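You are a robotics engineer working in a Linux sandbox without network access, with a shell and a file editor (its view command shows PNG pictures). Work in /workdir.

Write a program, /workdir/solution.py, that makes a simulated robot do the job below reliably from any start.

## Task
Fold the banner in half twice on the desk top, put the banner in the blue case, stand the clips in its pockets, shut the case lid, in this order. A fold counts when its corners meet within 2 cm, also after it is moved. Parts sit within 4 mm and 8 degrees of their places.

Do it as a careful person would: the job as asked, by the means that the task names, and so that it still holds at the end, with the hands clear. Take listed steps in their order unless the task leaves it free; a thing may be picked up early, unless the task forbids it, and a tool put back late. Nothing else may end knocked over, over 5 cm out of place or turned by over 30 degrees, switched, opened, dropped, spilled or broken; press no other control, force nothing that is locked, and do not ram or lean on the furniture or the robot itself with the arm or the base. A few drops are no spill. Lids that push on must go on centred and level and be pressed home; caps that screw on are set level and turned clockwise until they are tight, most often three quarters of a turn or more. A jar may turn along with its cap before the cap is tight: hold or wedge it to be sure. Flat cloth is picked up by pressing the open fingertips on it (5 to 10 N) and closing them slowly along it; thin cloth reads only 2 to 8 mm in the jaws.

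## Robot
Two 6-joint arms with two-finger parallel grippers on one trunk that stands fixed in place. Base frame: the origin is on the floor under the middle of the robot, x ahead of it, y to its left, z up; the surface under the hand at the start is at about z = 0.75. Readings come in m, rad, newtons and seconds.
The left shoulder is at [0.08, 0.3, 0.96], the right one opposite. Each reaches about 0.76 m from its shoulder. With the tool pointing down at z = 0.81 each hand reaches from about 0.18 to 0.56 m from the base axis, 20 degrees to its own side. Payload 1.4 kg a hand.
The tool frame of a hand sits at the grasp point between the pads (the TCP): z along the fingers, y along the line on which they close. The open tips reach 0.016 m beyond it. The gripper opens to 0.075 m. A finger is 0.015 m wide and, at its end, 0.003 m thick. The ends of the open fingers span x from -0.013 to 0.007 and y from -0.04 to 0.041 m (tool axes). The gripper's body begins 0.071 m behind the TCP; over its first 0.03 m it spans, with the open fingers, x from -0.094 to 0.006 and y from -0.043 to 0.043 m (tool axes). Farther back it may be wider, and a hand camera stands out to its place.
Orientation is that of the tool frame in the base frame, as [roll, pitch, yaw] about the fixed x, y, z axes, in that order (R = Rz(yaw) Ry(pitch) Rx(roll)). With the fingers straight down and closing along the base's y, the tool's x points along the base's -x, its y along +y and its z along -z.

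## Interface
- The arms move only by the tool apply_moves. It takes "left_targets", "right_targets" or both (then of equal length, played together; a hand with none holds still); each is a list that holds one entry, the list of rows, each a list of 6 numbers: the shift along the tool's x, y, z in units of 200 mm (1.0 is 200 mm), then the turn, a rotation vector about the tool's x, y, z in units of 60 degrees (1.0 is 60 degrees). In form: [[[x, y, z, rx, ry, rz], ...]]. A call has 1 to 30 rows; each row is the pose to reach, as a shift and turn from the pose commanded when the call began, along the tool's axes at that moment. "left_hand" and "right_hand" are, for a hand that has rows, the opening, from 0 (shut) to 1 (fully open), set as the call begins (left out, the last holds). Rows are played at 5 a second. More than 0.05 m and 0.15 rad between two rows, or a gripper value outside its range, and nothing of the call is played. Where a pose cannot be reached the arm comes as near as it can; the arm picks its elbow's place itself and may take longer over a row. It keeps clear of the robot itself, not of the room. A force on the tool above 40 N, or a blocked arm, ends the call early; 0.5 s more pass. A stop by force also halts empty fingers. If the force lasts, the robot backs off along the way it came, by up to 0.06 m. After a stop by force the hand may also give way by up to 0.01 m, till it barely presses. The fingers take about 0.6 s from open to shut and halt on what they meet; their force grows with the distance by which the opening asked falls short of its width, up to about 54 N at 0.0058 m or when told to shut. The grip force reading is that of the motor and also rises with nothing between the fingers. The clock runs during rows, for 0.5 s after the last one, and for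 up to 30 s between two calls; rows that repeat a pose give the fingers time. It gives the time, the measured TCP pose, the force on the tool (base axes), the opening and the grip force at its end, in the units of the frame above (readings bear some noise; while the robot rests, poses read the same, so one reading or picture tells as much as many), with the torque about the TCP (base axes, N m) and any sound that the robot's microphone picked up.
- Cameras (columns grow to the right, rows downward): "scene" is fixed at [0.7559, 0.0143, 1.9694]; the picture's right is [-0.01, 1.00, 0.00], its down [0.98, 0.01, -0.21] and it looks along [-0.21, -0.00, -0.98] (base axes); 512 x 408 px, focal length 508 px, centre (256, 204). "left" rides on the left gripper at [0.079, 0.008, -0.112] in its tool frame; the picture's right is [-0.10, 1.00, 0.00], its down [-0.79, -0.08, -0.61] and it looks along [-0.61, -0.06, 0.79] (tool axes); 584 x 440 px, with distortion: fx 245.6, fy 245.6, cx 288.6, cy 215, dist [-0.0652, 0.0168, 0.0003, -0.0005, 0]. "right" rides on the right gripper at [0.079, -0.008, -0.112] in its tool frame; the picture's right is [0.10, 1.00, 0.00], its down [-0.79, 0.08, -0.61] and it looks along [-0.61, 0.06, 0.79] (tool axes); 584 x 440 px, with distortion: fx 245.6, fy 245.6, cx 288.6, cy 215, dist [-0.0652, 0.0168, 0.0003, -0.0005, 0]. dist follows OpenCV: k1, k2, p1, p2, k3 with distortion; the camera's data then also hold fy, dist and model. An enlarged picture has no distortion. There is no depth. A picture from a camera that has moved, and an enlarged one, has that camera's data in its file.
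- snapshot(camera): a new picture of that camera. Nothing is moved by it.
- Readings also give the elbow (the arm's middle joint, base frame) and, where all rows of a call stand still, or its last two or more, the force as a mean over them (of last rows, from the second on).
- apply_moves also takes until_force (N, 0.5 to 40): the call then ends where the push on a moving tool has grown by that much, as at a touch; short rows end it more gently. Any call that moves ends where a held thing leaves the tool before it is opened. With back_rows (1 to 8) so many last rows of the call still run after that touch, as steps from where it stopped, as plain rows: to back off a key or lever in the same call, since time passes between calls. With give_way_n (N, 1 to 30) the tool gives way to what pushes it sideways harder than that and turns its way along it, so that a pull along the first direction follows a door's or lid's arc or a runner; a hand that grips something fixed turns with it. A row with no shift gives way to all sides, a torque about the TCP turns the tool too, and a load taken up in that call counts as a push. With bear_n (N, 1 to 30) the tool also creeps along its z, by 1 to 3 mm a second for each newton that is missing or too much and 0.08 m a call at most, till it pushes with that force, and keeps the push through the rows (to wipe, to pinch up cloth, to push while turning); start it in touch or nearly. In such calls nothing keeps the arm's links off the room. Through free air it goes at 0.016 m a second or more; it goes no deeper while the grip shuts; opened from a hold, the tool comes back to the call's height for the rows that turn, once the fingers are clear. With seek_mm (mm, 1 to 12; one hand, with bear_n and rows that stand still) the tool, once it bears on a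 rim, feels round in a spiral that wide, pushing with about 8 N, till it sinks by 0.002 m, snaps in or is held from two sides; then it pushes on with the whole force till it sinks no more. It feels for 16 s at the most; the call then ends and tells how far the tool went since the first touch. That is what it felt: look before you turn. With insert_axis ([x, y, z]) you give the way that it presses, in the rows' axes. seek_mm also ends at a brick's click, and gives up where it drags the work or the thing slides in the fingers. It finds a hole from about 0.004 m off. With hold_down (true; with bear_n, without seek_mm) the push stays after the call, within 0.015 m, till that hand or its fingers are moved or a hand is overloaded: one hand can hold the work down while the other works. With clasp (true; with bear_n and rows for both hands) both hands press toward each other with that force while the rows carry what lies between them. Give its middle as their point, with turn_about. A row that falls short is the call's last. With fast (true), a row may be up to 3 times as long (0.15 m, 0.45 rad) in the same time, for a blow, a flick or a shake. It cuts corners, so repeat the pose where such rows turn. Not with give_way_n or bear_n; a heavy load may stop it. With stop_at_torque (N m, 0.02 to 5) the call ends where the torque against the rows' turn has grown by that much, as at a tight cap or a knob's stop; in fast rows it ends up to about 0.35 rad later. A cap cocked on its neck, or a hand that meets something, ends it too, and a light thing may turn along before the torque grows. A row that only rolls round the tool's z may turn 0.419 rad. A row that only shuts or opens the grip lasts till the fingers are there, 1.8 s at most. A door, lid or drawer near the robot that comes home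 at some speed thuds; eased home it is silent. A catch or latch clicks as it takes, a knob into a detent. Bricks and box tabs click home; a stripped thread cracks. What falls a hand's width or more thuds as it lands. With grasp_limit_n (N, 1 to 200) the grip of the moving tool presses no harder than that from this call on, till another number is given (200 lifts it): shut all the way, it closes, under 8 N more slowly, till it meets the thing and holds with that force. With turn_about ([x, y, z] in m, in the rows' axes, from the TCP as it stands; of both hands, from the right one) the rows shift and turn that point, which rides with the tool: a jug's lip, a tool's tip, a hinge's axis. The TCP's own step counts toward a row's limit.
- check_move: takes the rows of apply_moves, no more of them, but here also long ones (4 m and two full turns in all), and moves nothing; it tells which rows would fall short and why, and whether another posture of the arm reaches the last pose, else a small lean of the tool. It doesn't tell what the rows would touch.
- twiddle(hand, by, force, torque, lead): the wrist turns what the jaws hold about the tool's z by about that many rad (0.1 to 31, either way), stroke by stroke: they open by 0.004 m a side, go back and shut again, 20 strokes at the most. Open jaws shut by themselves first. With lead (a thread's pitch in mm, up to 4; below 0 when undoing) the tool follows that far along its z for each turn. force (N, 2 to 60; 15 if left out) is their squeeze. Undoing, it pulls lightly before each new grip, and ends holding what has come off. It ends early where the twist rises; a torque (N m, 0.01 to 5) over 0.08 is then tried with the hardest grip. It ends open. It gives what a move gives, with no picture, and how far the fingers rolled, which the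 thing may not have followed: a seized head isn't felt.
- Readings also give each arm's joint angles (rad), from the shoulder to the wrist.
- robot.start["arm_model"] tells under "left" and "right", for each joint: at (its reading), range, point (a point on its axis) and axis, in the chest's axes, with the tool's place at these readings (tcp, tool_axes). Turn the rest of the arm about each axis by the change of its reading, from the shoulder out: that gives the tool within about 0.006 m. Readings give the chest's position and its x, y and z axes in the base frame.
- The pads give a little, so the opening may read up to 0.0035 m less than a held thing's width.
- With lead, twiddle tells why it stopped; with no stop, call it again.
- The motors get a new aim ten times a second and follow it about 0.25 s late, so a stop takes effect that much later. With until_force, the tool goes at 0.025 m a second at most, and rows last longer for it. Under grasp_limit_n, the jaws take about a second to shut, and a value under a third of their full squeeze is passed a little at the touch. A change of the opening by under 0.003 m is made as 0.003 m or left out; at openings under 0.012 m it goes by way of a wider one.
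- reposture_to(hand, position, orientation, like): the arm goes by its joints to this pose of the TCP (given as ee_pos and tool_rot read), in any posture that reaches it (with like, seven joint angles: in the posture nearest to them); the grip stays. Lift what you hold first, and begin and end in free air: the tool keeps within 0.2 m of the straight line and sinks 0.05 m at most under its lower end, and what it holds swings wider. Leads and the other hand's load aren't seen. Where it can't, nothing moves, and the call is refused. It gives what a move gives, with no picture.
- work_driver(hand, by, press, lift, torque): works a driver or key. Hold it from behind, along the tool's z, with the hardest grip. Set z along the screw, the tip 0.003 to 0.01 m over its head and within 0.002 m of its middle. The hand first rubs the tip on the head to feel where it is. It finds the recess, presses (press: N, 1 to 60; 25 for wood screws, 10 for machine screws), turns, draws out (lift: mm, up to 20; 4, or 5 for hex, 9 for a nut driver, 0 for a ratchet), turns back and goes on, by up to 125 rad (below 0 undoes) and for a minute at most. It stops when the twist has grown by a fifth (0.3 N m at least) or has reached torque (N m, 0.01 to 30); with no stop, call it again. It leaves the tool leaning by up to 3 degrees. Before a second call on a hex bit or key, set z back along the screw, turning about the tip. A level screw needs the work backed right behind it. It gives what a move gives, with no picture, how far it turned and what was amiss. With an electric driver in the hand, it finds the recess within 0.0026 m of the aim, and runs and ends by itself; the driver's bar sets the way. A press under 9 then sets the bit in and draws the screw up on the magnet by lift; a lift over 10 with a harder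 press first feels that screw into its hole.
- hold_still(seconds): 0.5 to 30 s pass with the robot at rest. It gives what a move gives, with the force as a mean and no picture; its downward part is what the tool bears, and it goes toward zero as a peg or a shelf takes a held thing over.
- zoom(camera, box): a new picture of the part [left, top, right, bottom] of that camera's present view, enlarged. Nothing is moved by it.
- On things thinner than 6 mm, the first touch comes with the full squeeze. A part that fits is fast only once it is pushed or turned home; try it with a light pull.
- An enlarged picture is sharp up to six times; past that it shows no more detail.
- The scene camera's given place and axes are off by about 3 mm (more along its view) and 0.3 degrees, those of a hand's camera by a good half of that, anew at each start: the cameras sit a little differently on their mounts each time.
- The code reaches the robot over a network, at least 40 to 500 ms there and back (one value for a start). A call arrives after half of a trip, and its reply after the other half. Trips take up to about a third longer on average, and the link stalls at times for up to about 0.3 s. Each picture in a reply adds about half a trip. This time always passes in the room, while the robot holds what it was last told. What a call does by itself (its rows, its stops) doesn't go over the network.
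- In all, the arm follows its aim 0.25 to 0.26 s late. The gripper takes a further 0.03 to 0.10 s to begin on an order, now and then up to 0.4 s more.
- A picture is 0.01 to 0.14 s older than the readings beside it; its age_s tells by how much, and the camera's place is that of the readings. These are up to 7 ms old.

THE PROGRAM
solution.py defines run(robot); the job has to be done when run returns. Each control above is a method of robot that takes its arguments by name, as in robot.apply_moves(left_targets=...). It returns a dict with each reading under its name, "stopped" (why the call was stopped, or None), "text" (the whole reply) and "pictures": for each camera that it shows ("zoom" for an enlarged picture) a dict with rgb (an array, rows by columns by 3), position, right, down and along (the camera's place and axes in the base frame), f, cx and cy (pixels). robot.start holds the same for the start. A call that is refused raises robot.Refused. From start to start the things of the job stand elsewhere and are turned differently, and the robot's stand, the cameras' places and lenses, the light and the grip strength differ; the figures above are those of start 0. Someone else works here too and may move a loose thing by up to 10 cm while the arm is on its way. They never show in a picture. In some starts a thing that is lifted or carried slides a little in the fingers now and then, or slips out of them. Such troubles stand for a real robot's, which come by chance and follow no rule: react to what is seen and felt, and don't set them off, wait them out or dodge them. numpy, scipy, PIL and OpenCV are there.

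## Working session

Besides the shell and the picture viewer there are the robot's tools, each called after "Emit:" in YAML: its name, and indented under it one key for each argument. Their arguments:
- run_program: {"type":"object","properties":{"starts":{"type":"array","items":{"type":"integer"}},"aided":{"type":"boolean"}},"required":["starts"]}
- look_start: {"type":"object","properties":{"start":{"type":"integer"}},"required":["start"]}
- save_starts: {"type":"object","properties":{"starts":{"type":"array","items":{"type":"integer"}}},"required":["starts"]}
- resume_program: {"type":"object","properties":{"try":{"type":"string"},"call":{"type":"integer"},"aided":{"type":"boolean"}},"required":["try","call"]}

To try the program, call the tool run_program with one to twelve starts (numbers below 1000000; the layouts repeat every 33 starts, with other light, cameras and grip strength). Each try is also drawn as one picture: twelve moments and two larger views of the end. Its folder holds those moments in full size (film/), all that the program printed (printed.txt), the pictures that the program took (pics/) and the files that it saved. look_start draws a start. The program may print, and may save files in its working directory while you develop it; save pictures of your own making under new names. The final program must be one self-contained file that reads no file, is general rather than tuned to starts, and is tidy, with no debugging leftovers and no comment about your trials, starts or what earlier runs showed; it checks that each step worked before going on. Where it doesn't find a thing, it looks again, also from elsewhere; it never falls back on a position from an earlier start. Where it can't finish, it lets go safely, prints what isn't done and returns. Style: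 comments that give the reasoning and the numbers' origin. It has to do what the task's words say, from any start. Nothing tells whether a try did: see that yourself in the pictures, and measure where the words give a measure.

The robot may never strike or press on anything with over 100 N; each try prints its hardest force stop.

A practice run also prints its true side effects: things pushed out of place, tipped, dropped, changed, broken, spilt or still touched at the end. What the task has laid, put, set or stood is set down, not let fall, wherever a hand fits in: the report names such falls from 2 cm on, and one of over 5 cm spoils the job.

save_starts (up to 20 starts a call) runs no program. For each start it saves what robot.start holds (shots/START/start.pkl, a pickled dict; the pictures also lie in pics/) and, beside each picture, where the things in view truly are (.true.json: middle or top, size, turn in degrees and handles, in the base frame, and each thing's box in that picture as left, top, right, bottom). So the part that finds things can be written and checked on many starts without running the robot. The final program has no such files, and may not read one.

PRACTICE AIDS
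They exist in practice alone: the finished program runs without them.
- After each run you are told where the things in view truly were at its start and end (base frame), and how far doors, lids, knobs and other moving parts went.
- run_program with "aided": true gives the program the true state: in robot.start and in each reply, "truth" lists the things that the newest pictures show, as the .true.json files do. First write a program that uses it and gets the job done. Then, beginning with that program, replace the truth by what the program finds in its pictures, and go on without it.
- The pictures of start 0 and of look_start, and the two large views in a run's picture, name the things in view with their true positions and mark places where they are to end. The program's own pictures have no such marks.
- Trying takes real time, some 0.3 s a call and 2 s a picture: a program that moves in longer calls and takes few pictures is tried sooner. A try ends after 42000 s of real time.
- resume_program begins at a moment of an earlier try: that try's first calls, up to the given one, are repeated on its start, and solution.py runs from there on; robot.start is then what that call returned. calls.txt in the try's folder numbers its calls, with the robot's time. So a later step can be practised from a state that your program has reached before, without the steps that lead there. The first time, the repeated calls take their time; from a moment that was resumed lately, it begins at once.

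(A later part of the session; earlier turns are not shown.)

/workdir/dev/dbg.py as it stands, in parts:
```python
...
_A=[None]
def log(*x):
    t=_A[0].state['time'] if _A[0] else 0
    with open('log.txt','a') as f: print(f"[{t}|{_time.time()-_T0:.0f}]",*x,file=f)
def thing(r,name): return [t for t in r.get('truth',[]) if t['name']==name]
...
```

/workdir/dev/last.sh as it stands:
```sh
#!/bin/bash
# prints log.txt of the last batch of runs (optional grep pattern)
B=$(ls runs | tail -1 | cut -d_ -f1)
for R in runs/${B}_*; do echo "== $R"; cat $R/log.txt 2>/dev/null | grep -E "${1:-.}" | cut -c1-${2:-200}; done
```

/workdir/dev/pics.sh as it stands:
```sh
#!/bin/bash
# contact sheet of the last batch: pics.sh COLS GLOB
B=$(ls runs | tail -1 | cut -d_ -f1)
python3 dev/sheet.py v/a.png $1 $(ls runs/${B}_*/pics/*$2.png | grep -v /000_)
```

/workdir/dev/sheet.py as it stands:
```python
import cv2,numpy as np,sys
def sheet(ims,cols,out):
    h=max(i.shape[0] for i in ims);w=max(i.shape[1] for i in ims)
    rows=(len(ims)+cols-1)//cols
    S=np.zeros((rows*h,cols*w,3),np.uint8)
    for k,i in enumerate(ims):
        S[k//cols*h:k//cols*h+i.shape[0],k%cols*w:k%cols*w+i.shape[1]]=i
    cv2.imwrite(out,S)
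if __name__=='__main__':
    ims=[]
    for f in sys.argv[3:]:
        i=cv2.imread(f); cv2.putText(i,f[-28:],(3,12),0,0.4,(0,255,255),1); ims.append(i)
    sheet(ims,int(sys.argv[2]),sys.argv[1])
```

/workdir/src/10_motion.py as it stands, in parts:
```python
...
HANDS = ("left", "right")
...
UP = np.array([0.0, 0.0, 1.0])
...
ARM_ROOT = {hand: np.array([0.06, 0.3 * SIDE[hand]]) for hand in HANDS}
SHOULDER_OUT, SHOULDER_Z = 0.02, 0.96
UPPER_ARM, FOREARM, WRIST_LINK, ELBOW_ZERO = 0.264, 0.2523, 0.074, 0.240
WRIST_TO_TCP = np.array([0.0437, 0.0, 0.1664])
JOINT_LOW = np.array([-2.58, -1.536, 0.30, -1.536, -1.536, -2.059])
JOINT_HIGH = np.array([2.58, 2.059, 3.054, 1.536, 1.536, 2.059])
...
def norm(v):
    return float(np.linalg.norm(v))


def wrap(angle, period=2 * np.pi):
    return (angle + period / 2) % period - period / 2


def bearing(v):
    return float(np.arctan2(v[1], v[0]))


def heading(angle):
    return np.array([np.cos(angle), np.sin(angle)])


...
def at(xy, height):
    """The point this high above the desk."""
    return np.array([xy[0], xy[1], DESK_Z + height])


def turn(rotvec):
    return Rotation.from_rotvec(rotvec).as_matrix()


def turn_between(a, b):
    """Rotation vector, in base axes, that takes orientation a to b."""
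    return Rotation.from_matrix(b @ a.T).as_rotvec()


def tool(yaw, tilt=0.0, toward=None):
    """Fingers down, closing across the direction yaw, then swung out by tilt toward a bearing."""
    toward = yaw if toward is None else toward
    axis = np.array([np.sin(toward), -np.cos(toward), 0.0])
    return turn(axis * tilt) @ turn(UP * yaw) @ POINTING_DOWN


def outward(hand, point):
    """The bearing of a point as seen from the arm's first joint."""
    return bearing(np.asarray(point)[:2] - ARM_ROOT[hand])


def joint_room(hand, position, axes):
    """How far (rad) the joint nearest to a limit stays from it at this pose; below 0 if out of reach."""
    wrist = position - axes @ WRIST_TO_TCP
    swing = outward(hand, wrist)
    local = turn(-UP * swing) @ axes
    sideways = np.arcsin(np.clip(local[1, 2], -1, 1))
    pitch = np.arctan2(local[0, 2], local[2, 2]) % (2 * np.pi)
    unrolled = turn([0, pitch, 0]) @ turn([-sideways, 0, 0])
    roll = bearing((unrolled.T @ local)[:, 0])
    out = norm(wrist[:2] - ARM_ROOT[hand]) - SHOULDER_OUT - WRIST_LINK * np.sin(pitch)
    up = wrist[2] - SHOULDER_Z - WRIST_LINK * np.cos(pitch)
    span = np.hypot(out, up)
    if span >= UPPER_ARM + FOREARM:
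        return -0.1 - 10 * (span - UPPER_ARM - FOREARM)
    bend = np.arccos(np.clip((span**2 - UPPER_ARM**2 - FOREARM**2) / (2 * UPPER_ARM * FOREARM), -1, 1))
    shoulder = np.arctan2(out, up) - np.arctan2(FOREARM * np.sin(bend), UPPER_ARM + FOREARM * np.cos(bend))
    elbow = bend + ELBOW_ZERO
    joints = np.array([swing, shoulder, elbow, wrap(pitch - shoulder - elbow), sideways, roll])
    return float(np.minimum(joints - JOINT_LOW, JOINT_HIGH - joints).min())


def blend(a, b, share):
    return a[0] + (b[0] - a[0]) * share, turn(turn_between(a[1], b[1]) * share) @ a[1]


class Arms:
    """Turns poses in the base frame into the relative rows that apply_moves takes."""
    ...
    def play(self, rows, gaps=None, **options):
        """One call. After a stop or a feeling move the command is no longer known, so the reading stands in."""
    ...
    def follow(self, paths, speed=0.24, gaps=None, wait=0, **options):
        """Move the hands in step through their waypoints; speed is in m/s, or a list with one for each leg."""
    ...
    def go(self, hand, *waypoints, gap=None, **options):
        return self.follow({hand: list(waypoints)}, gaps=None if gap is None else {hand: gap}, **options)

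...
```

View /workdir/v/a.png

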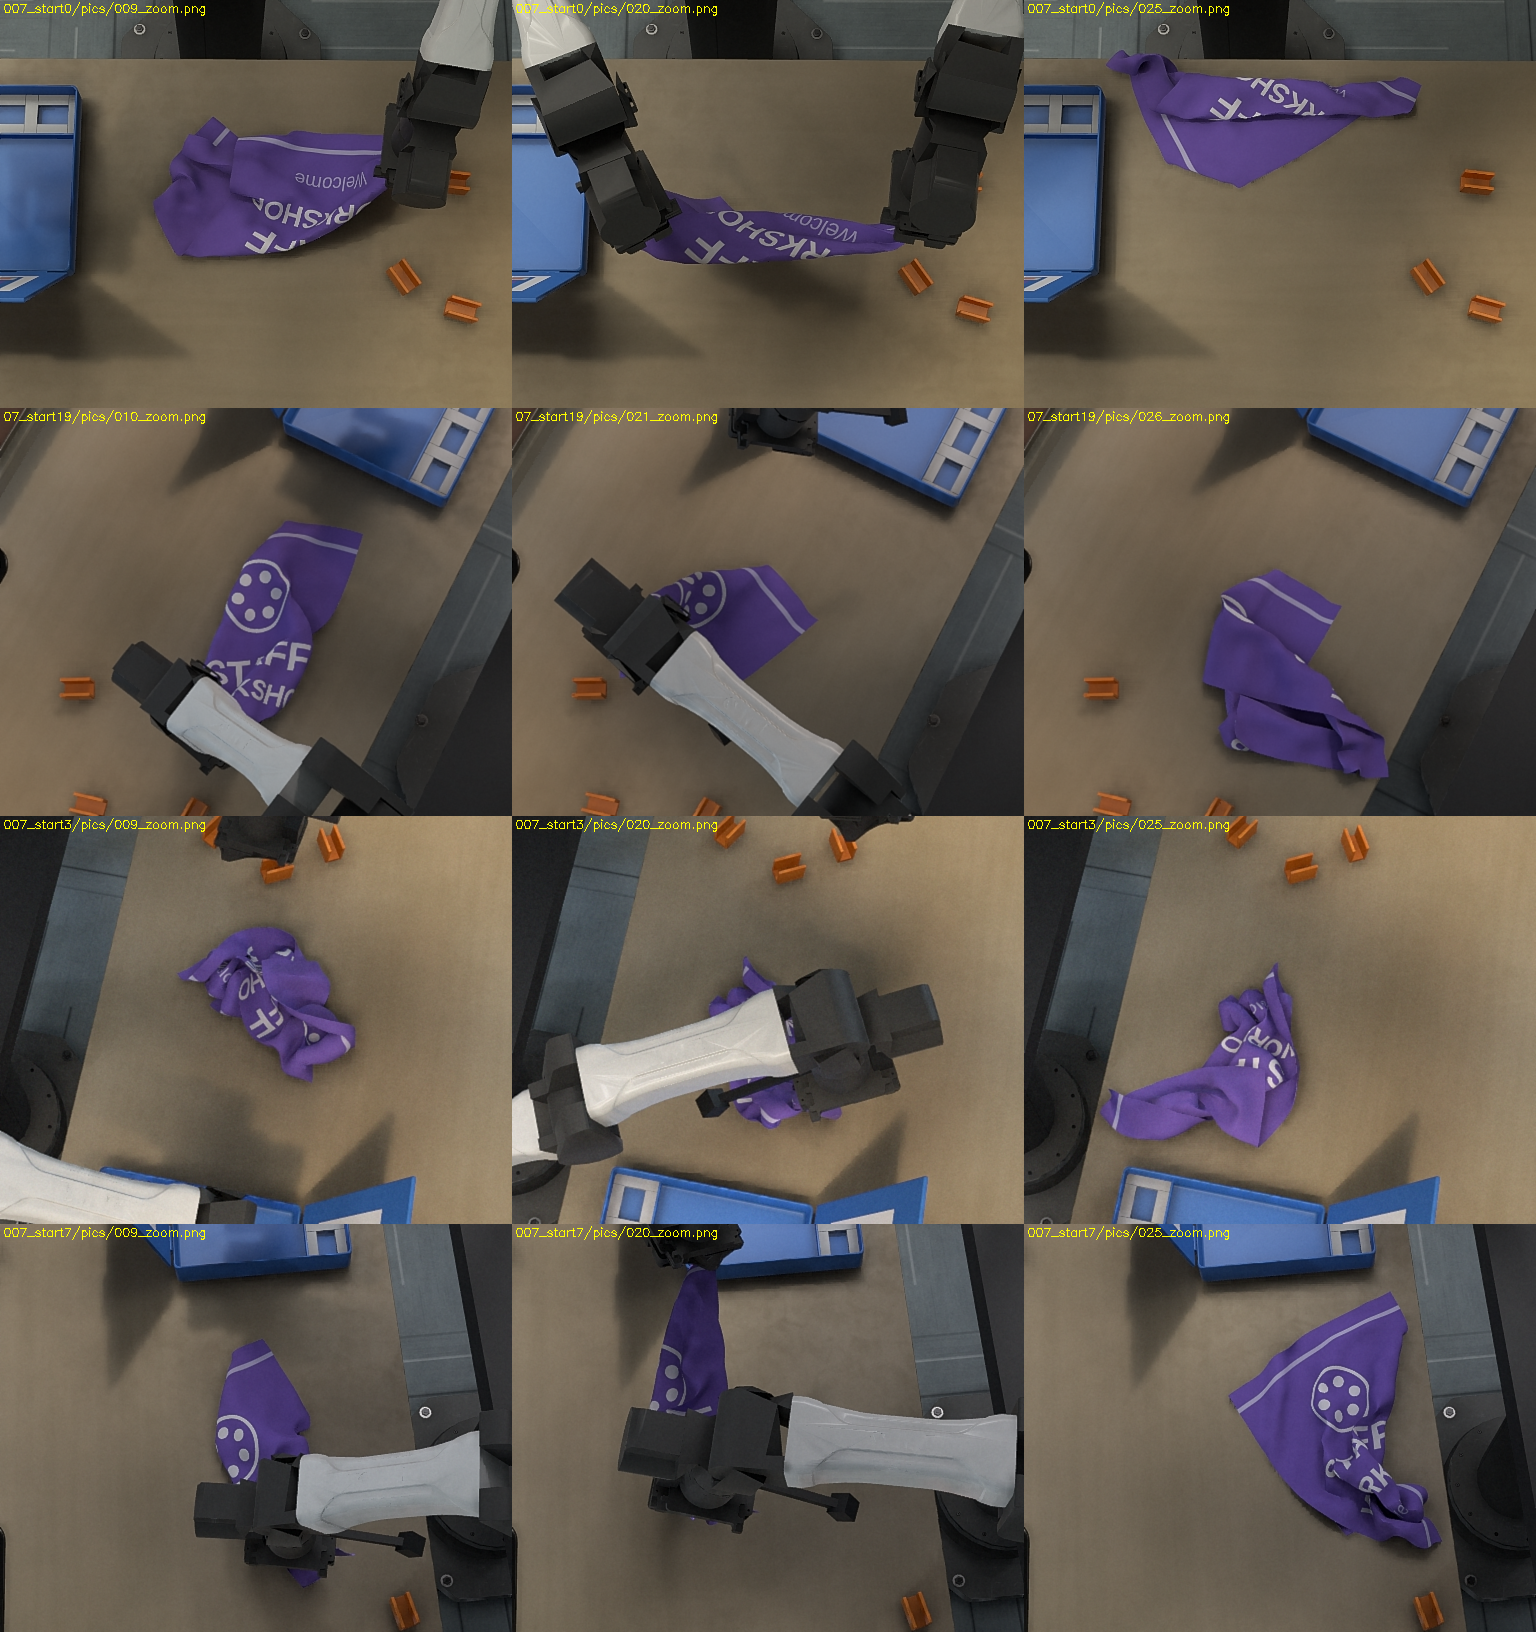

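```bash
cd /workdir
cat > dev/e5.py <<'E'
def run(robot):
    a=Arms(robot); _A[0]=a; rng=np.random.default_rng(1); D=[]
    case=np.array(thing(robot.start,'blue case')[0]['centre'])
    def rec(tag,pics=None):
        D.append(dict(tag=tag,aim=dict(a.aim),s={k:v for k,v in a.state.items() if k!='pictures'},pics=pics))
    def hold(tag,n=1):
        for k in range(n):
            a.state=robot.hold_still(seconds=0.5); rec(tag+'h')
    base={'left':np.array([0.35,0.4,0.86]),'right':case+[-0.1,0,0.09]}
    for i in range(10):
        P={}
        for h in HANDS:
            while 1:
                p=base[h]+rng.uniform(-1,1,3)*[0.05,0.1,0.02]
                R=tool(outward(h,p)+rng.uniform(-1.6,1.6))
                if joint_room(h,p,R)>.2:break
            P[h]=[(p,R)]
        a.follow(P); rec('big'); hold('big',2)
        r=robot.snapshot(camera='right'); rec('pic',r['pictures'])
    for d in ([.002,0,0],[.002,0,0],[.002,0,0],[.002,0,0],[-.002,0,0],[-.002,0,0],[-.002,0,0],[-.002,0,0],[-.002,0,0],[0,.002,0],[0,.002,0],[0,.002,0],[0,-.002,0],[0,-.002,0],[0,-.002,0],[0,-.002,0],[0,0,.003],[0,0,.003],[0,0,.003],[0,0,.003],[0,0,-.003],[0,0,-.003],[0,0,-.003],[0,0,-.003],[0,0,-.003],[0,0,-.003]):
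        a.follow({h:[(a.aim[h][0]+d,a.aim[h][1])] for h in HANDS}); rec('small')
    h='right'; g=case[:2]+[0.0,0.03]; R=tool(0)
    a.go(h,(at(g,0.1),R)); a.go(h,(at(g,0.03),R),gap=0.04); rec('low'); log(a.state['text'])
    keep=a.aim[h]
    a.play({h:[a.aim[h]]*5},bear_n=6); a.aim[h]=keep; rec('bear'); log(a.state['text'])
    hold('bear')
    a.play({h:[a.aim[h]]*3},{h:0},bear_n=6); a.aim[h]=keep; rec('shut'); log(a.state['text'])
    a.go(h,(at(g,0.1),R)); rec('up'); hold('up',2)
    a.go(h,(at(g,0.03),R),gap=0.04); rec('low')
    for k in range(7):
        a.go(h,(a.aim[h][0]-[0,0,.006],R)); rec('push')
    a.go(h,(at(g,0.1),R)); rec('up')
    a.state=robot.reposture_to(hand=h,position=at(g,0.12).tolist(),orientation=Rotation.from_matrix(R).as_euler('xyz').tolist()); a.aim[h]=(at(g,0.12),R); rec('repost'); log(a.state['text']); hold('rep',2)
    _pickle.dump(D,open('D.pkl','wb'))
E
cat src/10_motion.py dev/dbg.py dev/e5.py > solution.py
```

```text
(no output)
```

Emit:
run_program:
  starts: [3,9]
  aided: true

```text
start 3: the program ran to its end; ended at 95 s after 86 calls; force stops 0; side effects: none; picture: runs/008_start3/film.png
truly, at the start (base frame, m): banner middle [0.485, 0.092, 0.773], its own corners [[0.355, 0.111, 0.76], [0.431, 0.087, 0.751], [0.589, 0.081, 0.751], [0.458, 0.128, 0.796]], 23% lying open; desk top top [0.535, 0.01, 0.75], turned -90.0 degrees; banner case top [0.466, -0.315, 0.754], turned -90.0 degrees; orange banner clip middle [0.365, 0.334, 0.765], turned -121.0 degrees; orange banner clip middle [0.458, 0.289, 0.765], turned -152.0 degrees; orange banner clip middle [0.317, 0.443, 0.765], turned 8.0 degrees; orange banner clip middle [0.527, 0.344, 0.765], turned 117.0 degrees; case lid middle [0.601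, -0.315, 0.924], turned to 105.0 degrees (shut 0.0, open 105.0); blue case middle [0.435, -0.315, 0.772], turned -90.0 degrees
truly, at the end (base frame, m): banner middle [0.485, 0.092, 0.773], its own corners [[0.355, 0.111, 0.76], [0.431, 0.087, 0.751], [0.589, 0.081, 0.751], [0.458, 0.128, 0.796]], 23% lying open; desk top top [0.535, 0.01, 0.75], turned -90.0 degrees; banner case top [0.466, -0.315, 0.754], turned -90.0 degrees; orange banner clip middle [0.365, 0.334, 0.765], turned -121.0 degrees; orange banner clip middle [0.458, 0.289, 0.765], turned -152.0 degrees; orange banner clip middle [0.317, 0.443, 0.765], turned 8.0 degrees; orange banner clip middle [0.527, 0.344, 0.765], turned 117.0 degrees; case lid middle [0.601, -0.315, 0.924], turned to 105.0 degrees (shut 0.0, open 105.0); blue case middle [0.435, -0.315, 0.772], turned -90.0 degrees
truly, parts that move: case lid turns from 0 (shut) to 105 (open) degrees: 105 at the start, 105 to 105 on the way, 105 at the end

start 9: the program ran to its end; ended at 100 s after 86 calls; force stops 0; side effects: none; picture: runs/008_start9/film.png
truly, at the start (base frame, m): banner middle [0.587, 0.07, 0.774], its own corners [[0.455, 0.103, 0.768], [0.529, 0.078, 0.752], [0.637, 0.088, 0.81], [0.567, 0.111, 0.809]], 21% lying open; desk top top [0.535, 0.01, 0.75], turned -90.0 degrees; banner case top [0.466, -0.315, 0.754], turned -90.0 degrees; orange banner clip middle [0.661, 0.209, 0.765], turned 169.0 degrees; orange banner clip middle [0.349, 0.489, 0.765], turned -37.0 degrees; orange banner clip middle [0.275, 0.29, 0.765], turned -124.0 degrees; orange banner clip middle [0.415, 0.363, 0.765], turned 25.0 degrees; case lid middle [0.601, -0.315, 0.924], turned to 105.0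 degrees (shut 0.0, open 105.0); blue case middle [0.435, -0.315, 0.772], turned -90.0 degrees
truly, at the end (base frame, m): banner middle [0.587, 0.07, 0.774], its own corners [[0.455, 0.103, 0.768], [0.529, 0.078, 0.752], [0.637, 0.088, 0.81], [0.567, 0.111, 0.809]], 21% lying open; desk top top [0.535, 0.01, 0.75], turned -90.0 degrees; banner case top [0.466, -0.315, 0.754], turned -90.0 degrees; orange banner clip middle [0.661, 0.209, 0.765], turned 169.0 degrees; orange banner clip middle [0.349, 0.489, 0.765], turned -37.0 degrees; orange banner clip middle [0.275, 0.29, 0.765], turned -124.0 degrees; orange banner clip middle [0.415, 0.363, 0.765], turned 25.0 degrees; case lid middle [0.601, -0.315, 0.924], turned to 105.0 degrees (shut 0.0, open 105.0); blue case middle [0.435, -0.315, 0.772], turned -90.0 degrees
truly, parts that move: case lid turns from 0 (shut) to 105 (open) degrees: 105 at the start, 105 to 105 on the way, 105 at the end
```

```bash
cd /workdir; grep -vE "^(left|chest|right_[fgjet]|right j)" runs/008_start3/log.txt | cut -c1-400; python3 - <<'E'
exec(open('src/10_motion.py').read())
import pickle
np.set_printoptions(suppress=True,linewidth=200)
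D=pickle.load(open('runs/008_start3/D.pkl','rb'))
for i,d in enumerate(D):
    if d['tag']=='pic' or 20<i<40: continue
    s=d['s'];h='right'
    R=Rotation.from_euler('xyz',s[h+'_tool_rot']).as_matrix()
    print(d['tag'],s['time'],(d['aim'][h][0]*1000).round().astype(int),((s[h+'_ee_pos']-d['aim'][h][0])*1000).round(1),np.degrees(turn_between(d['aim'][h][1],R)).round(1),s[h+'_force'])
E
```

```text
[77.2|213] time: 77.2
[78.8|218] time: 78.8
right_mean force: [-0.27, 0.1, 2.11]
[81.2|225] time: 81.2
right_mean force: [0.18, -0.07, 2.9]
[92.5|275] time: 92.5
big 3.5 [ 316 -330  875] [ 0.1 -0.7 -2.2] [-0.2  1.3  1. ] [4.5, -1.2, 0.0]
bigh 4.5 [ 316 -330  875] [ 0.4 -0.6 -2.3] [-0.4  1.   0.9] [5.0, -0.9, -0.6]
bigh 5.6 [ 316 -330  875] [ 0.3 -0.6 -2.3] [-0.4  1.   0.9] [3.4, 0.7, -0.1]
big 9.0 [ 318 -257  854] [0.3 0.3 4.3] [-0.1 -0.2 -1. ] [-1.8, -0.5, 1.4]
bigh 10.1 [ 318 -257  854] [1.  0.2 4.1] [-0.1 -0.5 -0.8] [-0.7, -0.3, 2.0]
bigh 11.1 [ 318 -257  854] [0.9 0.2 4.1] [-0.1 -0.4 -0.8] [0.5, -0.3, 0.4]
big 13.8 [ 360 -359  861] [-1.7  0.9 -2.5] [-0.3  0.1 -2.2] [1.1, 0.6, -1.4]
bigh 14.8 [ 360 -359  861] [-0.6  0.8 -2.4] [-0.1  0.1 -0.3] [0.7, 0.9, -0.4]
bigh 15.8 [ 360 -359  861] [-0.6  0.7 -2.4] [-0.1  0.1 -0.3] [2.3, 0.7, -0.6]
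big 19.8 [ 301 -221  863] [ 0.1 -2.4 -1.2] [0.  1.  1.3] [5.2, 0.4, -0.1]
bigh 20.9 [ 301 -221  863] [ 1.1 -1.9 -1.4] [0.  0.8 0.2] [4.5, -0.7, 0.3]
bigh 21.9 [ 301 -221  863] [ 1.  -1.9 -1.4] [-0.   0.9  0.2] [4.0, -0.5, -0.1]
big 25.5 [ 289 -309  860] [-0.3  0.5 -1.5] [-0.1  0.8  0.9] [3.5, 0.5, 0.0]
bigh 26.6 [ 289 -309  860] [-0.3  0.5 -1.5] [-0.1  0.8  0.9] [3.3, 0.2, -0.4]
bigh 27.6 [ 289 -309  860] [-0.3  0.5 -1.6] [-0.1  0.8  0.9] [2.8, 0.1, -0.3]
big 31.5 [ 369 -313  862] [-3.5  0.9  1.5] [-0.  -0.9 -2.6] [-5.7, -1.0, -0.8]
small 54.1 [ 354 -231  875] [ 0.8  1.7 -4.6] [ 0.2  0.5 -0.8] [1.6, 0.5, -1.3]
small 54.9 [ 356 -231  875] [-1.5  1.6 -4.7] [ 0.2  0.6 -0.8] [0.3, -0.2, -1.8]
small 55.6 [ 358 -231  875] [-3.2  0.9 -4.8] [ 0.2  0.7 -0.8] [-1.2, 0.0, -1.5]
small 56.4 [ 360 -231  875] [-4.6  1.1 -3.9] [ 0.3  0.6 -0.8] [-3.2, -1.0, -0.8]
small 57.2 [ 358 -231  875] [-2.5  1.3 -3.6] [ 0.2  0.6 -0.5] [-0.9, -0.7, -0.2]
small 57.9 [ 356 -231  875] [-0.7  1.6 -3.6] [ 0.2  0.6 -0.5] [1.0, 0.1, -0.5]
small 58.7 [ 354 -231  875] [ 1.2  1.9 -3.4] [ 0.2  0.6 -0.4] [2.7, 1.4, -0.6]
small 59.4 [ 352 -231  875] [ 3.2  2.  -3.3] [ 0.2  0.6 -0.4] [4.2, 1.6, 1.0]
small 60.2 [ 350 -231  875] [ 2.1  1.1 -4.3] [ 0.1  0.8 -0.4] [4.4, 1.3, -1.0]
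small 61.0 [ 350 -229  875] [ 1.8  0.6 -3.9] [ 0.2  0.8 -0.1] [5.1, 2.1, 0.4]
small 61.7 [ 350 -227  875] [ 1.2  0.5 -4. ] [0.1 0.8 0.2] [2.6, -0.1, -0.5]
small 62.5 [ 350 -225  875] [ 0.4  0.2 -4.1] [0.1 0.8 0.3] [1.4, -0.8, 0.1]
small 63.3 [ 350 -227  875] [ 0.7  1.4 -4. ] [0.1 0.8 0. ] [2.1, 1.1, -0.9]
small 64.0 [ 350 -229  875] [ 0.8  2.6 -4.2] [ 0.1  0.8 -0. ] [3.3, 1.2, -0.5]
small 64.8 [ 350 -231  875] [ 0.9  4.2 -4.1] [ 0.1  0.8 -0. ] [3.9, 2.4, -1.5]
small 65.5 [ 350 -233  875] [ 0.7  4.5 -3.7] [ 0.1  0.8 -0.3] [4.8, 3.2, -0.4]
small 66.3 [ 350 -233  878] [ 0.9  4.5 -5.1] [ 0.3  0.6 -0.4] [4.7, 2.2, -0.3]
small 67.4 [ 350 -233  881] [-1.6  3.  -7.2] [ 0.   1.1 -0.4] [2.3, 1.3, -1.6]
small 68.2 [ 350 -233  884] [-3.3  2.4 -8.1] [-0.   1.3 -0.4] [1.7, 1.5, -2.5]
small 68.9 [ 350 -233  887] [-5.7  1.4 -9.8] [-0.3  1.8 -0.4] [-0.4, -0.6, -2.6]
small 69.7 [ 350 -233  884] [-5.7  1.3 -6.7] [-0.3  1.8 -0.4] [1.7, 1.5, -0.5]
small 70.4 [ 350 -233  881] [-4.8  1.9 -4.1] [-0.2  1.6 -0.3] [0.8, 0.5, -0.2]
small 71.2 [ 350 -233  878] [-2.3  2.6 -1.5] [-0.   1.  -0.3] [1.8, 1.6, 0.8]
small 72.0 [ 350 -233  875] [-0.4  3.3  0.7] [ 0.3  0.5 -0.4] [2.7, 1.5, 0.3]
small 72.7 [ 350 -233  872] [0.7 3.8 2.6] [ 0.4  0.2 -0.4] [1.6, 1.3, 0.7]
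small 73.5 [ 350 -233  869] [0.2 3.7 3. ] [ 0.4  0.  -0.4] [1.5, 1.1, 1.5]
low 77.2 [ 435 -285  780] [-4.9  1.9  6.6] [0.1 0.8 0.9] [0.8, -0.1, 2.2]
bear 78.8 [ 435 -285  780] [ 4.6  2.2 -4.8] [ 0.1 -1.3  0.8] [1.3, 0.7, 2.1]
bearh 79.8 [ 435 -285  780] [ 4.9  2.1 -5. ] [ 0.1 -1.4  0.8] [-0.1, -0.4, 1.4]
shut 81.2 [ 435 -285  780] [  4.6   2.1 -11.6] [ 0.1 -1.1  0.6] [-0.4, -0.2, 5.1]
up 82.1 [ 435 -285  850] [  0.4   1.8 -28.9] [ 0.1 -0.4  0.6] [-0.7, 0.3, 0.4]
uph 83.2 [ 435 -285  850] [ -4.1   1.5 -27.3] [-0.   0.7  0.6] [-0.6, 1.1, -1.4]
uph 84.2 [ 435 -285  850] [ -4.    1.4 -27.2] [-0.   0.6  0.6] [-0.7, -0.1, -0.8]
low 85.2 [ 435 -285  780] [ -3.8   1.3 -12.1] [0.1 0.9 0.5] [1.4, -0.1, 8.3]
push 86.0 [ 435 -285  774] [-3.8  1.3 -6.5] [-0.   0.9  0.5] [-0.5, 0.8, 8.8]
push 86.7 [ 435 -285  768] [-4.1  1.4 -0.6] [-0.   0.9  0.5] [-0.3, 1.1, 10.8]
push 87.5 [ 435 -285  762] [-4.1  1.4  4.9] [-0.   0.9  0.5] [-2.0, -0.2, 12.0]
push 88.2 [ 435 -285  756] [-4.   1.8 10.7] [-0.   0.9  0.6] [-2.3, 0.1, 14.2]
push 89.0 [ 435 -285  750] [-4.   1.8 16.2] [-0.   0.9  0.6] [-3.3, -0.1, 17.3]
push 89.8 [ 435 -285  744] [-3.9  1.4 21.4] [-0.   0.9  0.6] [-3.5, 1.3, 20.0]
push 90.5 [ 435 -285  738] [-3.8  1.4 26.9] [-0.   1.1  0.6] [-5.0, 0.0, 23.2]
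up 91.7 [ 435 -285  850] [ -1.    1.6 -32.5] [ 0.1 -0.3  0.5] [-0.2, 0.3, -0.7]
repost 92.5 [ 435 -285  870] [  1.8   1.6 -10.8] [0.1 0.  0.5] [0.0, -0.4, -1.7]
reph 93.6 [ 435 -285  870] [-2.7  1.3 -8.9] [-0.   1.1  0.5] [0.5, 0.5, -2.3]
reph 94.6 [ 435 -285  870] [-2.6  1.2 -8.8] [-0.   1.   0.5] [0.6, 0.4, -2.2]
```

```bash
cd /workdir; python3 - <<'E'
s=open('src/10_motion.py').read()
a=s.index('def joint_room'); b=s.index('def blend')
new='''def joints_for(hand, position, axes):
    """Inverse kinematics: the six joint angles, and by how far (m) the pose is beyond the stretched arm."""
    wrist = position - axes @ WRIST_TO_TCP
    swing = outward(hand, wrist)
    local = turn(-UP * swing) @ axes
    sideways = np.arcsin(np.clip(local[1, 2], -1, 1))
    pitch = np.arctan2(local[0, 2], local[2, 2]) % (2 * np.pi)
    roll = bearing(((turn([0, pitch, 0]) @ turn([-sideways, 0, 0])).T @ local)[:, 0])
    out = norm(wrist[:2] - ARM_ROOT[hand]) - SHOULDER_OUT - WRIST_LINK * np.sin(pitch)
    up = wrist[2] - SHOULDER_Z - WRIST_LINK * np.cos(pitch)
    span = np.hypot(out, up)
    bend = np.arccos(np.clip((span**2 - UPPER_ARM**2 - FOREARM**2) / (2 * UPPER_ARM * FOREARM), -1, 1))
    shoulder = np.arctan2(out, up) - np.arctan2(FOREARM * np.sin(bend), UPPER_ARM + FOREARM * np.cos(bend))
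    elbow = bend + ELBOW_ZERO
    joints = np.array([swing, shoulder, elbow, wrap(pitch - shoulder - elbow), sideways, roll])
    return joints, max(0.0, span - UPPER_ARM - FOREARM)


def pose_for(hand, joints):
    """Forward kinematics."""
    swing, shoulder, elbow, wrist, sideways, roll = joints
    slopes = np.array([shoulder, shoulder + elbow - ELBOW_ZERO, shoulder + elbow + wrist])
    links = np.array([UPPER_ARM, FOREARM, WRIST_LINK])
    centre = np.append(ARM_ROOT[hand] + heading(swing) * (SHOULDER_OUT + links @ np.sin(slopes)),
                       SHOULDER_Z + links @ np.cos(slopes))
    axes = turn(UP * swing) @ turn([0, slopes[2], 0]) @ turn([-sideways, 0, 0]) @ turn(UP * roll)
    return centre + axes @ WRIST_TO_TCP, axes


def jacobian(hand, joints):
    """Shift and turn of the tool (rows) for each joint (columns)."""
    position, axes = pose_for(hand, joints)
    nudged = [pose_for(hand, joints + 1e-5 * step) for step in np.eye(6)]
    return np.array([np.append(p - position, turn_between(axes, r)) for p, r in nudged]).T / 1e-5


def joint_room(hand, position, axes):
    """How far (rad) the joint nearest to a limit stays from it at this pose; below 0 if out of reach."""
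    joints, beyond = joints_for(hand, position, axes)
    return float(np.minimum(joints - JOINT_LOW, JOINT_HIGH - joints).min()) - 10 * beyond


'''
open('src/10_motion.py','w').write(s[:a]+new+s[b:])
E
python3 - <<'E'
exec(open('src/10_motion.py').read())
import pickle
np.set_printoptions(suppress=True,linewidth=200,precision=2)
for run in ('008_start3','008_start9'):
  D=pickle.load(open(f'runs/{run}/D.pkl','rb'))
  for h in HANDS:
    X=[];Y=[]
    for i,d in enumerate(D):
        if d['tag']=='low':break
        s=d['s']
        R=Rotation.from_euler('xyz',s[h+'_tool_rot']).as_matrix()
        q=joints_for(h,np.array(s[h+'_ee_pos']),R)[0]; qa=joints_for(h,*d['aim'][h])[0]
        tau=jacobian(h,q).T@np.r_[s[h+'_force'],s[h+'_ft_torque']]
        X.append(qa-q);Y.append(tau)
        if run=='008_start3' and h=='right':
            if d['tag']=='big' and i: print('   move',np.degrees(qa-qp), q, s[h+'_joint angles'])
            if d['tag'] in('big','pic') and i<20 or d['tag']=='small': print(d['tag'],np.degrees(qa-q),tau)
        qp=qa
    X=np.array(X);Y=np.array(Y)
    print(run,h,[ (round(np.polyfit(X[:,j],Y[:,j],1)[0],1),round(np.polyfit(X[:,j],Y[:,j],1)[1],2)) for j in range(6)])
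    print(' lag pct',np.degrees(np.percentile(X,5,axis=0)),np.degrees(np.percentile(X,95,axis=0)))
E
```

```text
008_start3 left [(np.float64(-20.3), np.float64(-0.02)), (np.float64(17.1), np.float64(0.17)), (np.float64(-85.6), np.float64(-0.16)), (np.float64(42.5), np.float64(-0.38)), (np.float64(0.8), np.float64(-0.0)), (np.float64(2.6), np.float64(0.03))]
 lag pct [-0.47 -1.37 -1.14 -1.13 -0.13 -1.14] [0.41 1.27 1.11 0.76 0.28 1.41]
big [-0.27 -1.41  0.96 -0.78  0.45  0.75] [-0.11 -0.35 -1.54 -1.05 -0.11 -0.03]
pic [-0.31 -1.19  0.73 -0.49  0.51  0.59] [ 0.35 -0.26 -1.11 -0.79  0.17  0.02]
   move [17.32  3.03  1.53 -4.56  0.   -6.95] [ 0.14  0.23  2.06  0.84 -0.    0.14] [0.143, 0.234, 0.0, 2.063, 0.841, 1.573, 0.145]
big [ 0.02  0.55  0.44 -0.83  0.11 -0.94] [-0.12 -0.12  0.44  0.53 -0.03  0.05]
pic [ 0.02  0.61  0.34 -0.57  0.15 -0.76] [-0.16 -0.11 -0.21 -0.06 -0.06  0.05]
   move [-11.19   0.33  -2.29   1.96  -0.   -87.36] [-0.05  0.26  2.03  0.85 -0.   -1.35] [-0.047, 0.255, 0.0, 2.035, 0.852, 1.576, -1.353]
big [-0.24 -0.33 -0.27  0.5   0.27 -2.47] [ 0.25  0.24 -0.12 -0.31  0.12 -0.05]
pic [-0.2  -0.28 -0.29  0.45  0.15 -0.54] [ 0.29 -0.1  -0.72 -0.59  0.11 -0.04]
   move [ 12.43  -7.96   9.32  -1.36   0.   141.75] [0.16 0.13 2.18 0.85 0.   1.04] [0.155, 0.131, 0.0, 2.178, 0.848, 1.567, 1.045]
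big [ 0.51 -1.13  0.84 -0.65 -0.18  1.83] [-0.24 -0.45 -1.81 -1.21 -0.06  0.13]
pic [ 0.48 -1.14  0.82 -0.56 -0.1   0.65] [-0.36 -0.35 -1.37 -0.92 -0.18  0.05]
   move [-22.06  -6.28   7.29  -1.01  -0.     8.22] [-0.21  0.02  2.31  0.83 -0.    1.21] [-0.216, 0.017, 0.0, 2.309, 0.826, 1.576, 1.208]
big [-0.35 -0.91  0.53 -0.35  0.27  0.59] [ 0.21 -0.34 -1.21 -0.8   0.19  0.09]
pic [-0.34 -0.91  0.51 -0.32  0.27  0.54] [ 0.11 -0.2  -0.92 -0.65  0.11  0.06]
   move [  15.54   20.19  -24.88    4.68    0.   -110.99] [ 0.05  0.33  1.91  0.89 -0.   -0.67] [0.051, 0.333, 0.0, 1.908, 0.887, 1.573, -0.672]
   move [ -1.7  -14.34  21.48  -7.14   0.   108.44] [ 0.02  0.12  2.25  0.79 -0.    1.14] [0.019, 0.122, 0.0, 2.246, 0.792, 1.571, 1.134]
   move [ -20.22    7.98  -14.32    6.33   -0.   -102.48] [-0.33  0.22  2.03  0.87 -0.01 -0.59] [-0.328, 0.225, 0.0, 2.03, 0.873, 1.576, -0.586]
   move [ 32.9   11.23 -10.59  -0.64   0.    37.97] [0.24 0.42 1.84 0.87 0.01 0.01] [0.239, 0.424, 0.0, 1.838, 0.867, 1.566, 0.014]
   move [  6.83 -10.67   8.06   2.61  -0.   -66.08] [ 0.36  0.28  1.95  0.92  0.01 -1.07] [0.36, 0.279, 0.0, 1.951, 0.915, 1.564, -1.07]
small [ 0.01 -1.07  0.28  0.42 -0.38 -0.8 ] [-0.03  0.19 -0.33 -0.45  0.04 -0.01]
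small [-0.09 -0.72 -0.19  0.45 -0.43 -0.9 ] [-0.1   0.45  0.27 -0.13  0.06  0.  ]
small [-0.08 -0.46 -0.56  0.43 -0.43 -0.84] [0.03 0.47 0.65 0.19 0.14 0.1 ]
small [-0.17  0.01 -0.93  0.49 -0.48 -0.93] [-0.13  0.49  1.28  0.75  0.12  0.19]
small [-0.12 -0.37 -0.37  0.28 -0.43 -0.65] [-0.21  0.1   0.36  0.2  -0.02  0.1 ]
small [-0.06 -0.73  0.1   0.17 -0.43 -0.58] [-0.07  0.04 -0.25 -0.26  0.02 -0.01]
small [ 0.01 -1.08  0.6   0.02 -0.43 -0.41] [ 0.22 -0.12 -0.93 -0.76  0.13 -0.11]
small [ 0.12 -1.46  1.11 -0.12 -0.43 -0.3 ] [ 0.19 -0.74 -1.81 -1.12  0.02 -0.18]
small [ 0.16 -1.49  0.85 -0.06 -0.36 -0.25] [ 0.09 -0.16 -1.39 -1.15  0.03 -0.21]
small [ 0.26 -1.27  0.69 -0.07 -0.46  0.14] [ 0.22 -0.62 -1.99 -1.33  0.04 -0.18]
small [ 0.2  -1.14  0.5  -0.02 -0.41  0.36] [-0.14 -0.06 -0.7  -0.57 -0.12 -0.19]
small [ 0.19 -0.96  0.24  0.06 -0.41  0.46] [-0.29 -0.15 -0.4  -0.27 -0.19 -0.11]
small [ 0.02 -1.13  0.48 -0.02 -0.41  0.07] [ 0.17 -0.01 -0.67 -0.64  0.1  -0.1 ]
small [-0.2  -1.29  0.62 -0.03 -0.36 -0.21] [ 0.09 -0.16 -1.09 -0.84 -0.01 -0.12]
small [-0.43 -1.39  0.78 -0.06 -0.41 -0.45] [ 0.4   0.01 -1.24 -1.12  0.22 -0.15]
small [-0.51 -1.4   0.88 -0.18 -0.36 -0.81] [ 0.54 -0.37 -1.83 -1.34  0.23 -0.14]
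small [-0.43 -1.33  0.48  0.41 -0.48 -0.78] [ 0.28 -0.37 -1.71 -1.25  0.13 -0.16]
small [-0.37 -1.47  0.07  0.34 -0.41 -0.73] [ 0.16  0.2  -0.57 -0.68  0.15 -0.05]
small [-0.37 -1.32 -0.35  0.44 -0.44 -0.72] [ 0.23  0.45 -0.25 -0.62  0.27  0.01]
small [-0.4  -1.43 -0.71  0.34 -0.35 -0.76] [-0.16  0.72  0.7   0.04  0.03  0.03]
small [-0.38 -1.18 -0.27 -0.35 -0.35 -0.75] [ 0.28 -0.03 -0.61 -0.51  0.21 -0.04]
small [-0.42 -0.99  0.16 -0.76 -0.37 -0.72] [-0.    0.02 -0.23 -0.19  0.04  0.06]
small [-0.38 -0.72  0.53 -0.75 -0.36 -0.68] [ 0.28 -0.39 -0.92 -0.51  0.16 -0.01]
small [-0.33 -0.41  0.75 -0.67 -0.43 -0.75] [ 0.22 -0.32 -1.08 -0.71  0.11 -0.08]
small [-0.34 -0.19  0.97 -0.78 -0.45 -0.75] [ 0.2  -0.3  -0.76 -0.4   0.1   0.01]
small [-0.38  0.04  0.77 -0.71 -0.4  -0.8 ] [ 0.16 -0.53 -0.89 -0.36  0.04 -0.01]
008_start3 right [(np.float64(-29.4), np.float64(-0.01)), (np.float64(14.8), np.float64(0.13)), (np.float64(-87.3), np.float64(-0.12)), (np.float64(44.9), np.float64(-0.3)), (np.float64(-0.9), np.float64(0.04)), (np.float64(-0.1), np.float64(0.01))]
 lag pct [-0.42 -1.45 -1.23 -0.77 -0.48 -1.43] [0.42 1.16 0.88 0.82 0.43 0.74]
008_start9 left [(np.float64(-12.0), np.float64(-0.03)), (np.float64(20.8), np.float64(0.23)), (np.float64(-106.7), np.float64(-0.29)), (np.float64(78.5), np.float64(-0.37)), (np.float64(6.7), np.float64(0.06)), (np.float64(2.9), np.float64(0.02))]
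 lag pct [-0.58 -1.57 -0.84 -0.63 -0.72 -0.8 ] [0.46 1.08 0.92 0.56 0.   1.47]
008_start9 right [(np.float64(-33.8), np.float64(-0.01)), (np.float64(13.2), np.float64(0.07)), (np.float64(-72.9), np.float64(-0.31)), (np.float64(37.3), np.float64(-0.29)), (np.float64(7.9), np.float64(0.0)), (np.float64(-0.4), np.float64(0.01))]
 lag pct [-0.33 -1.35 -1.52 -0.81 -0.02 -1.5 ] [0.32 0.99 0.87 0.88 0.57 0.81]
```

```bash
cd /workdir
python3 dev/sheet.py v/a.png 3 $(ls runs/008_start3/pics/*right.png | sed -n 2,7p)
```

```text
(no output)
```

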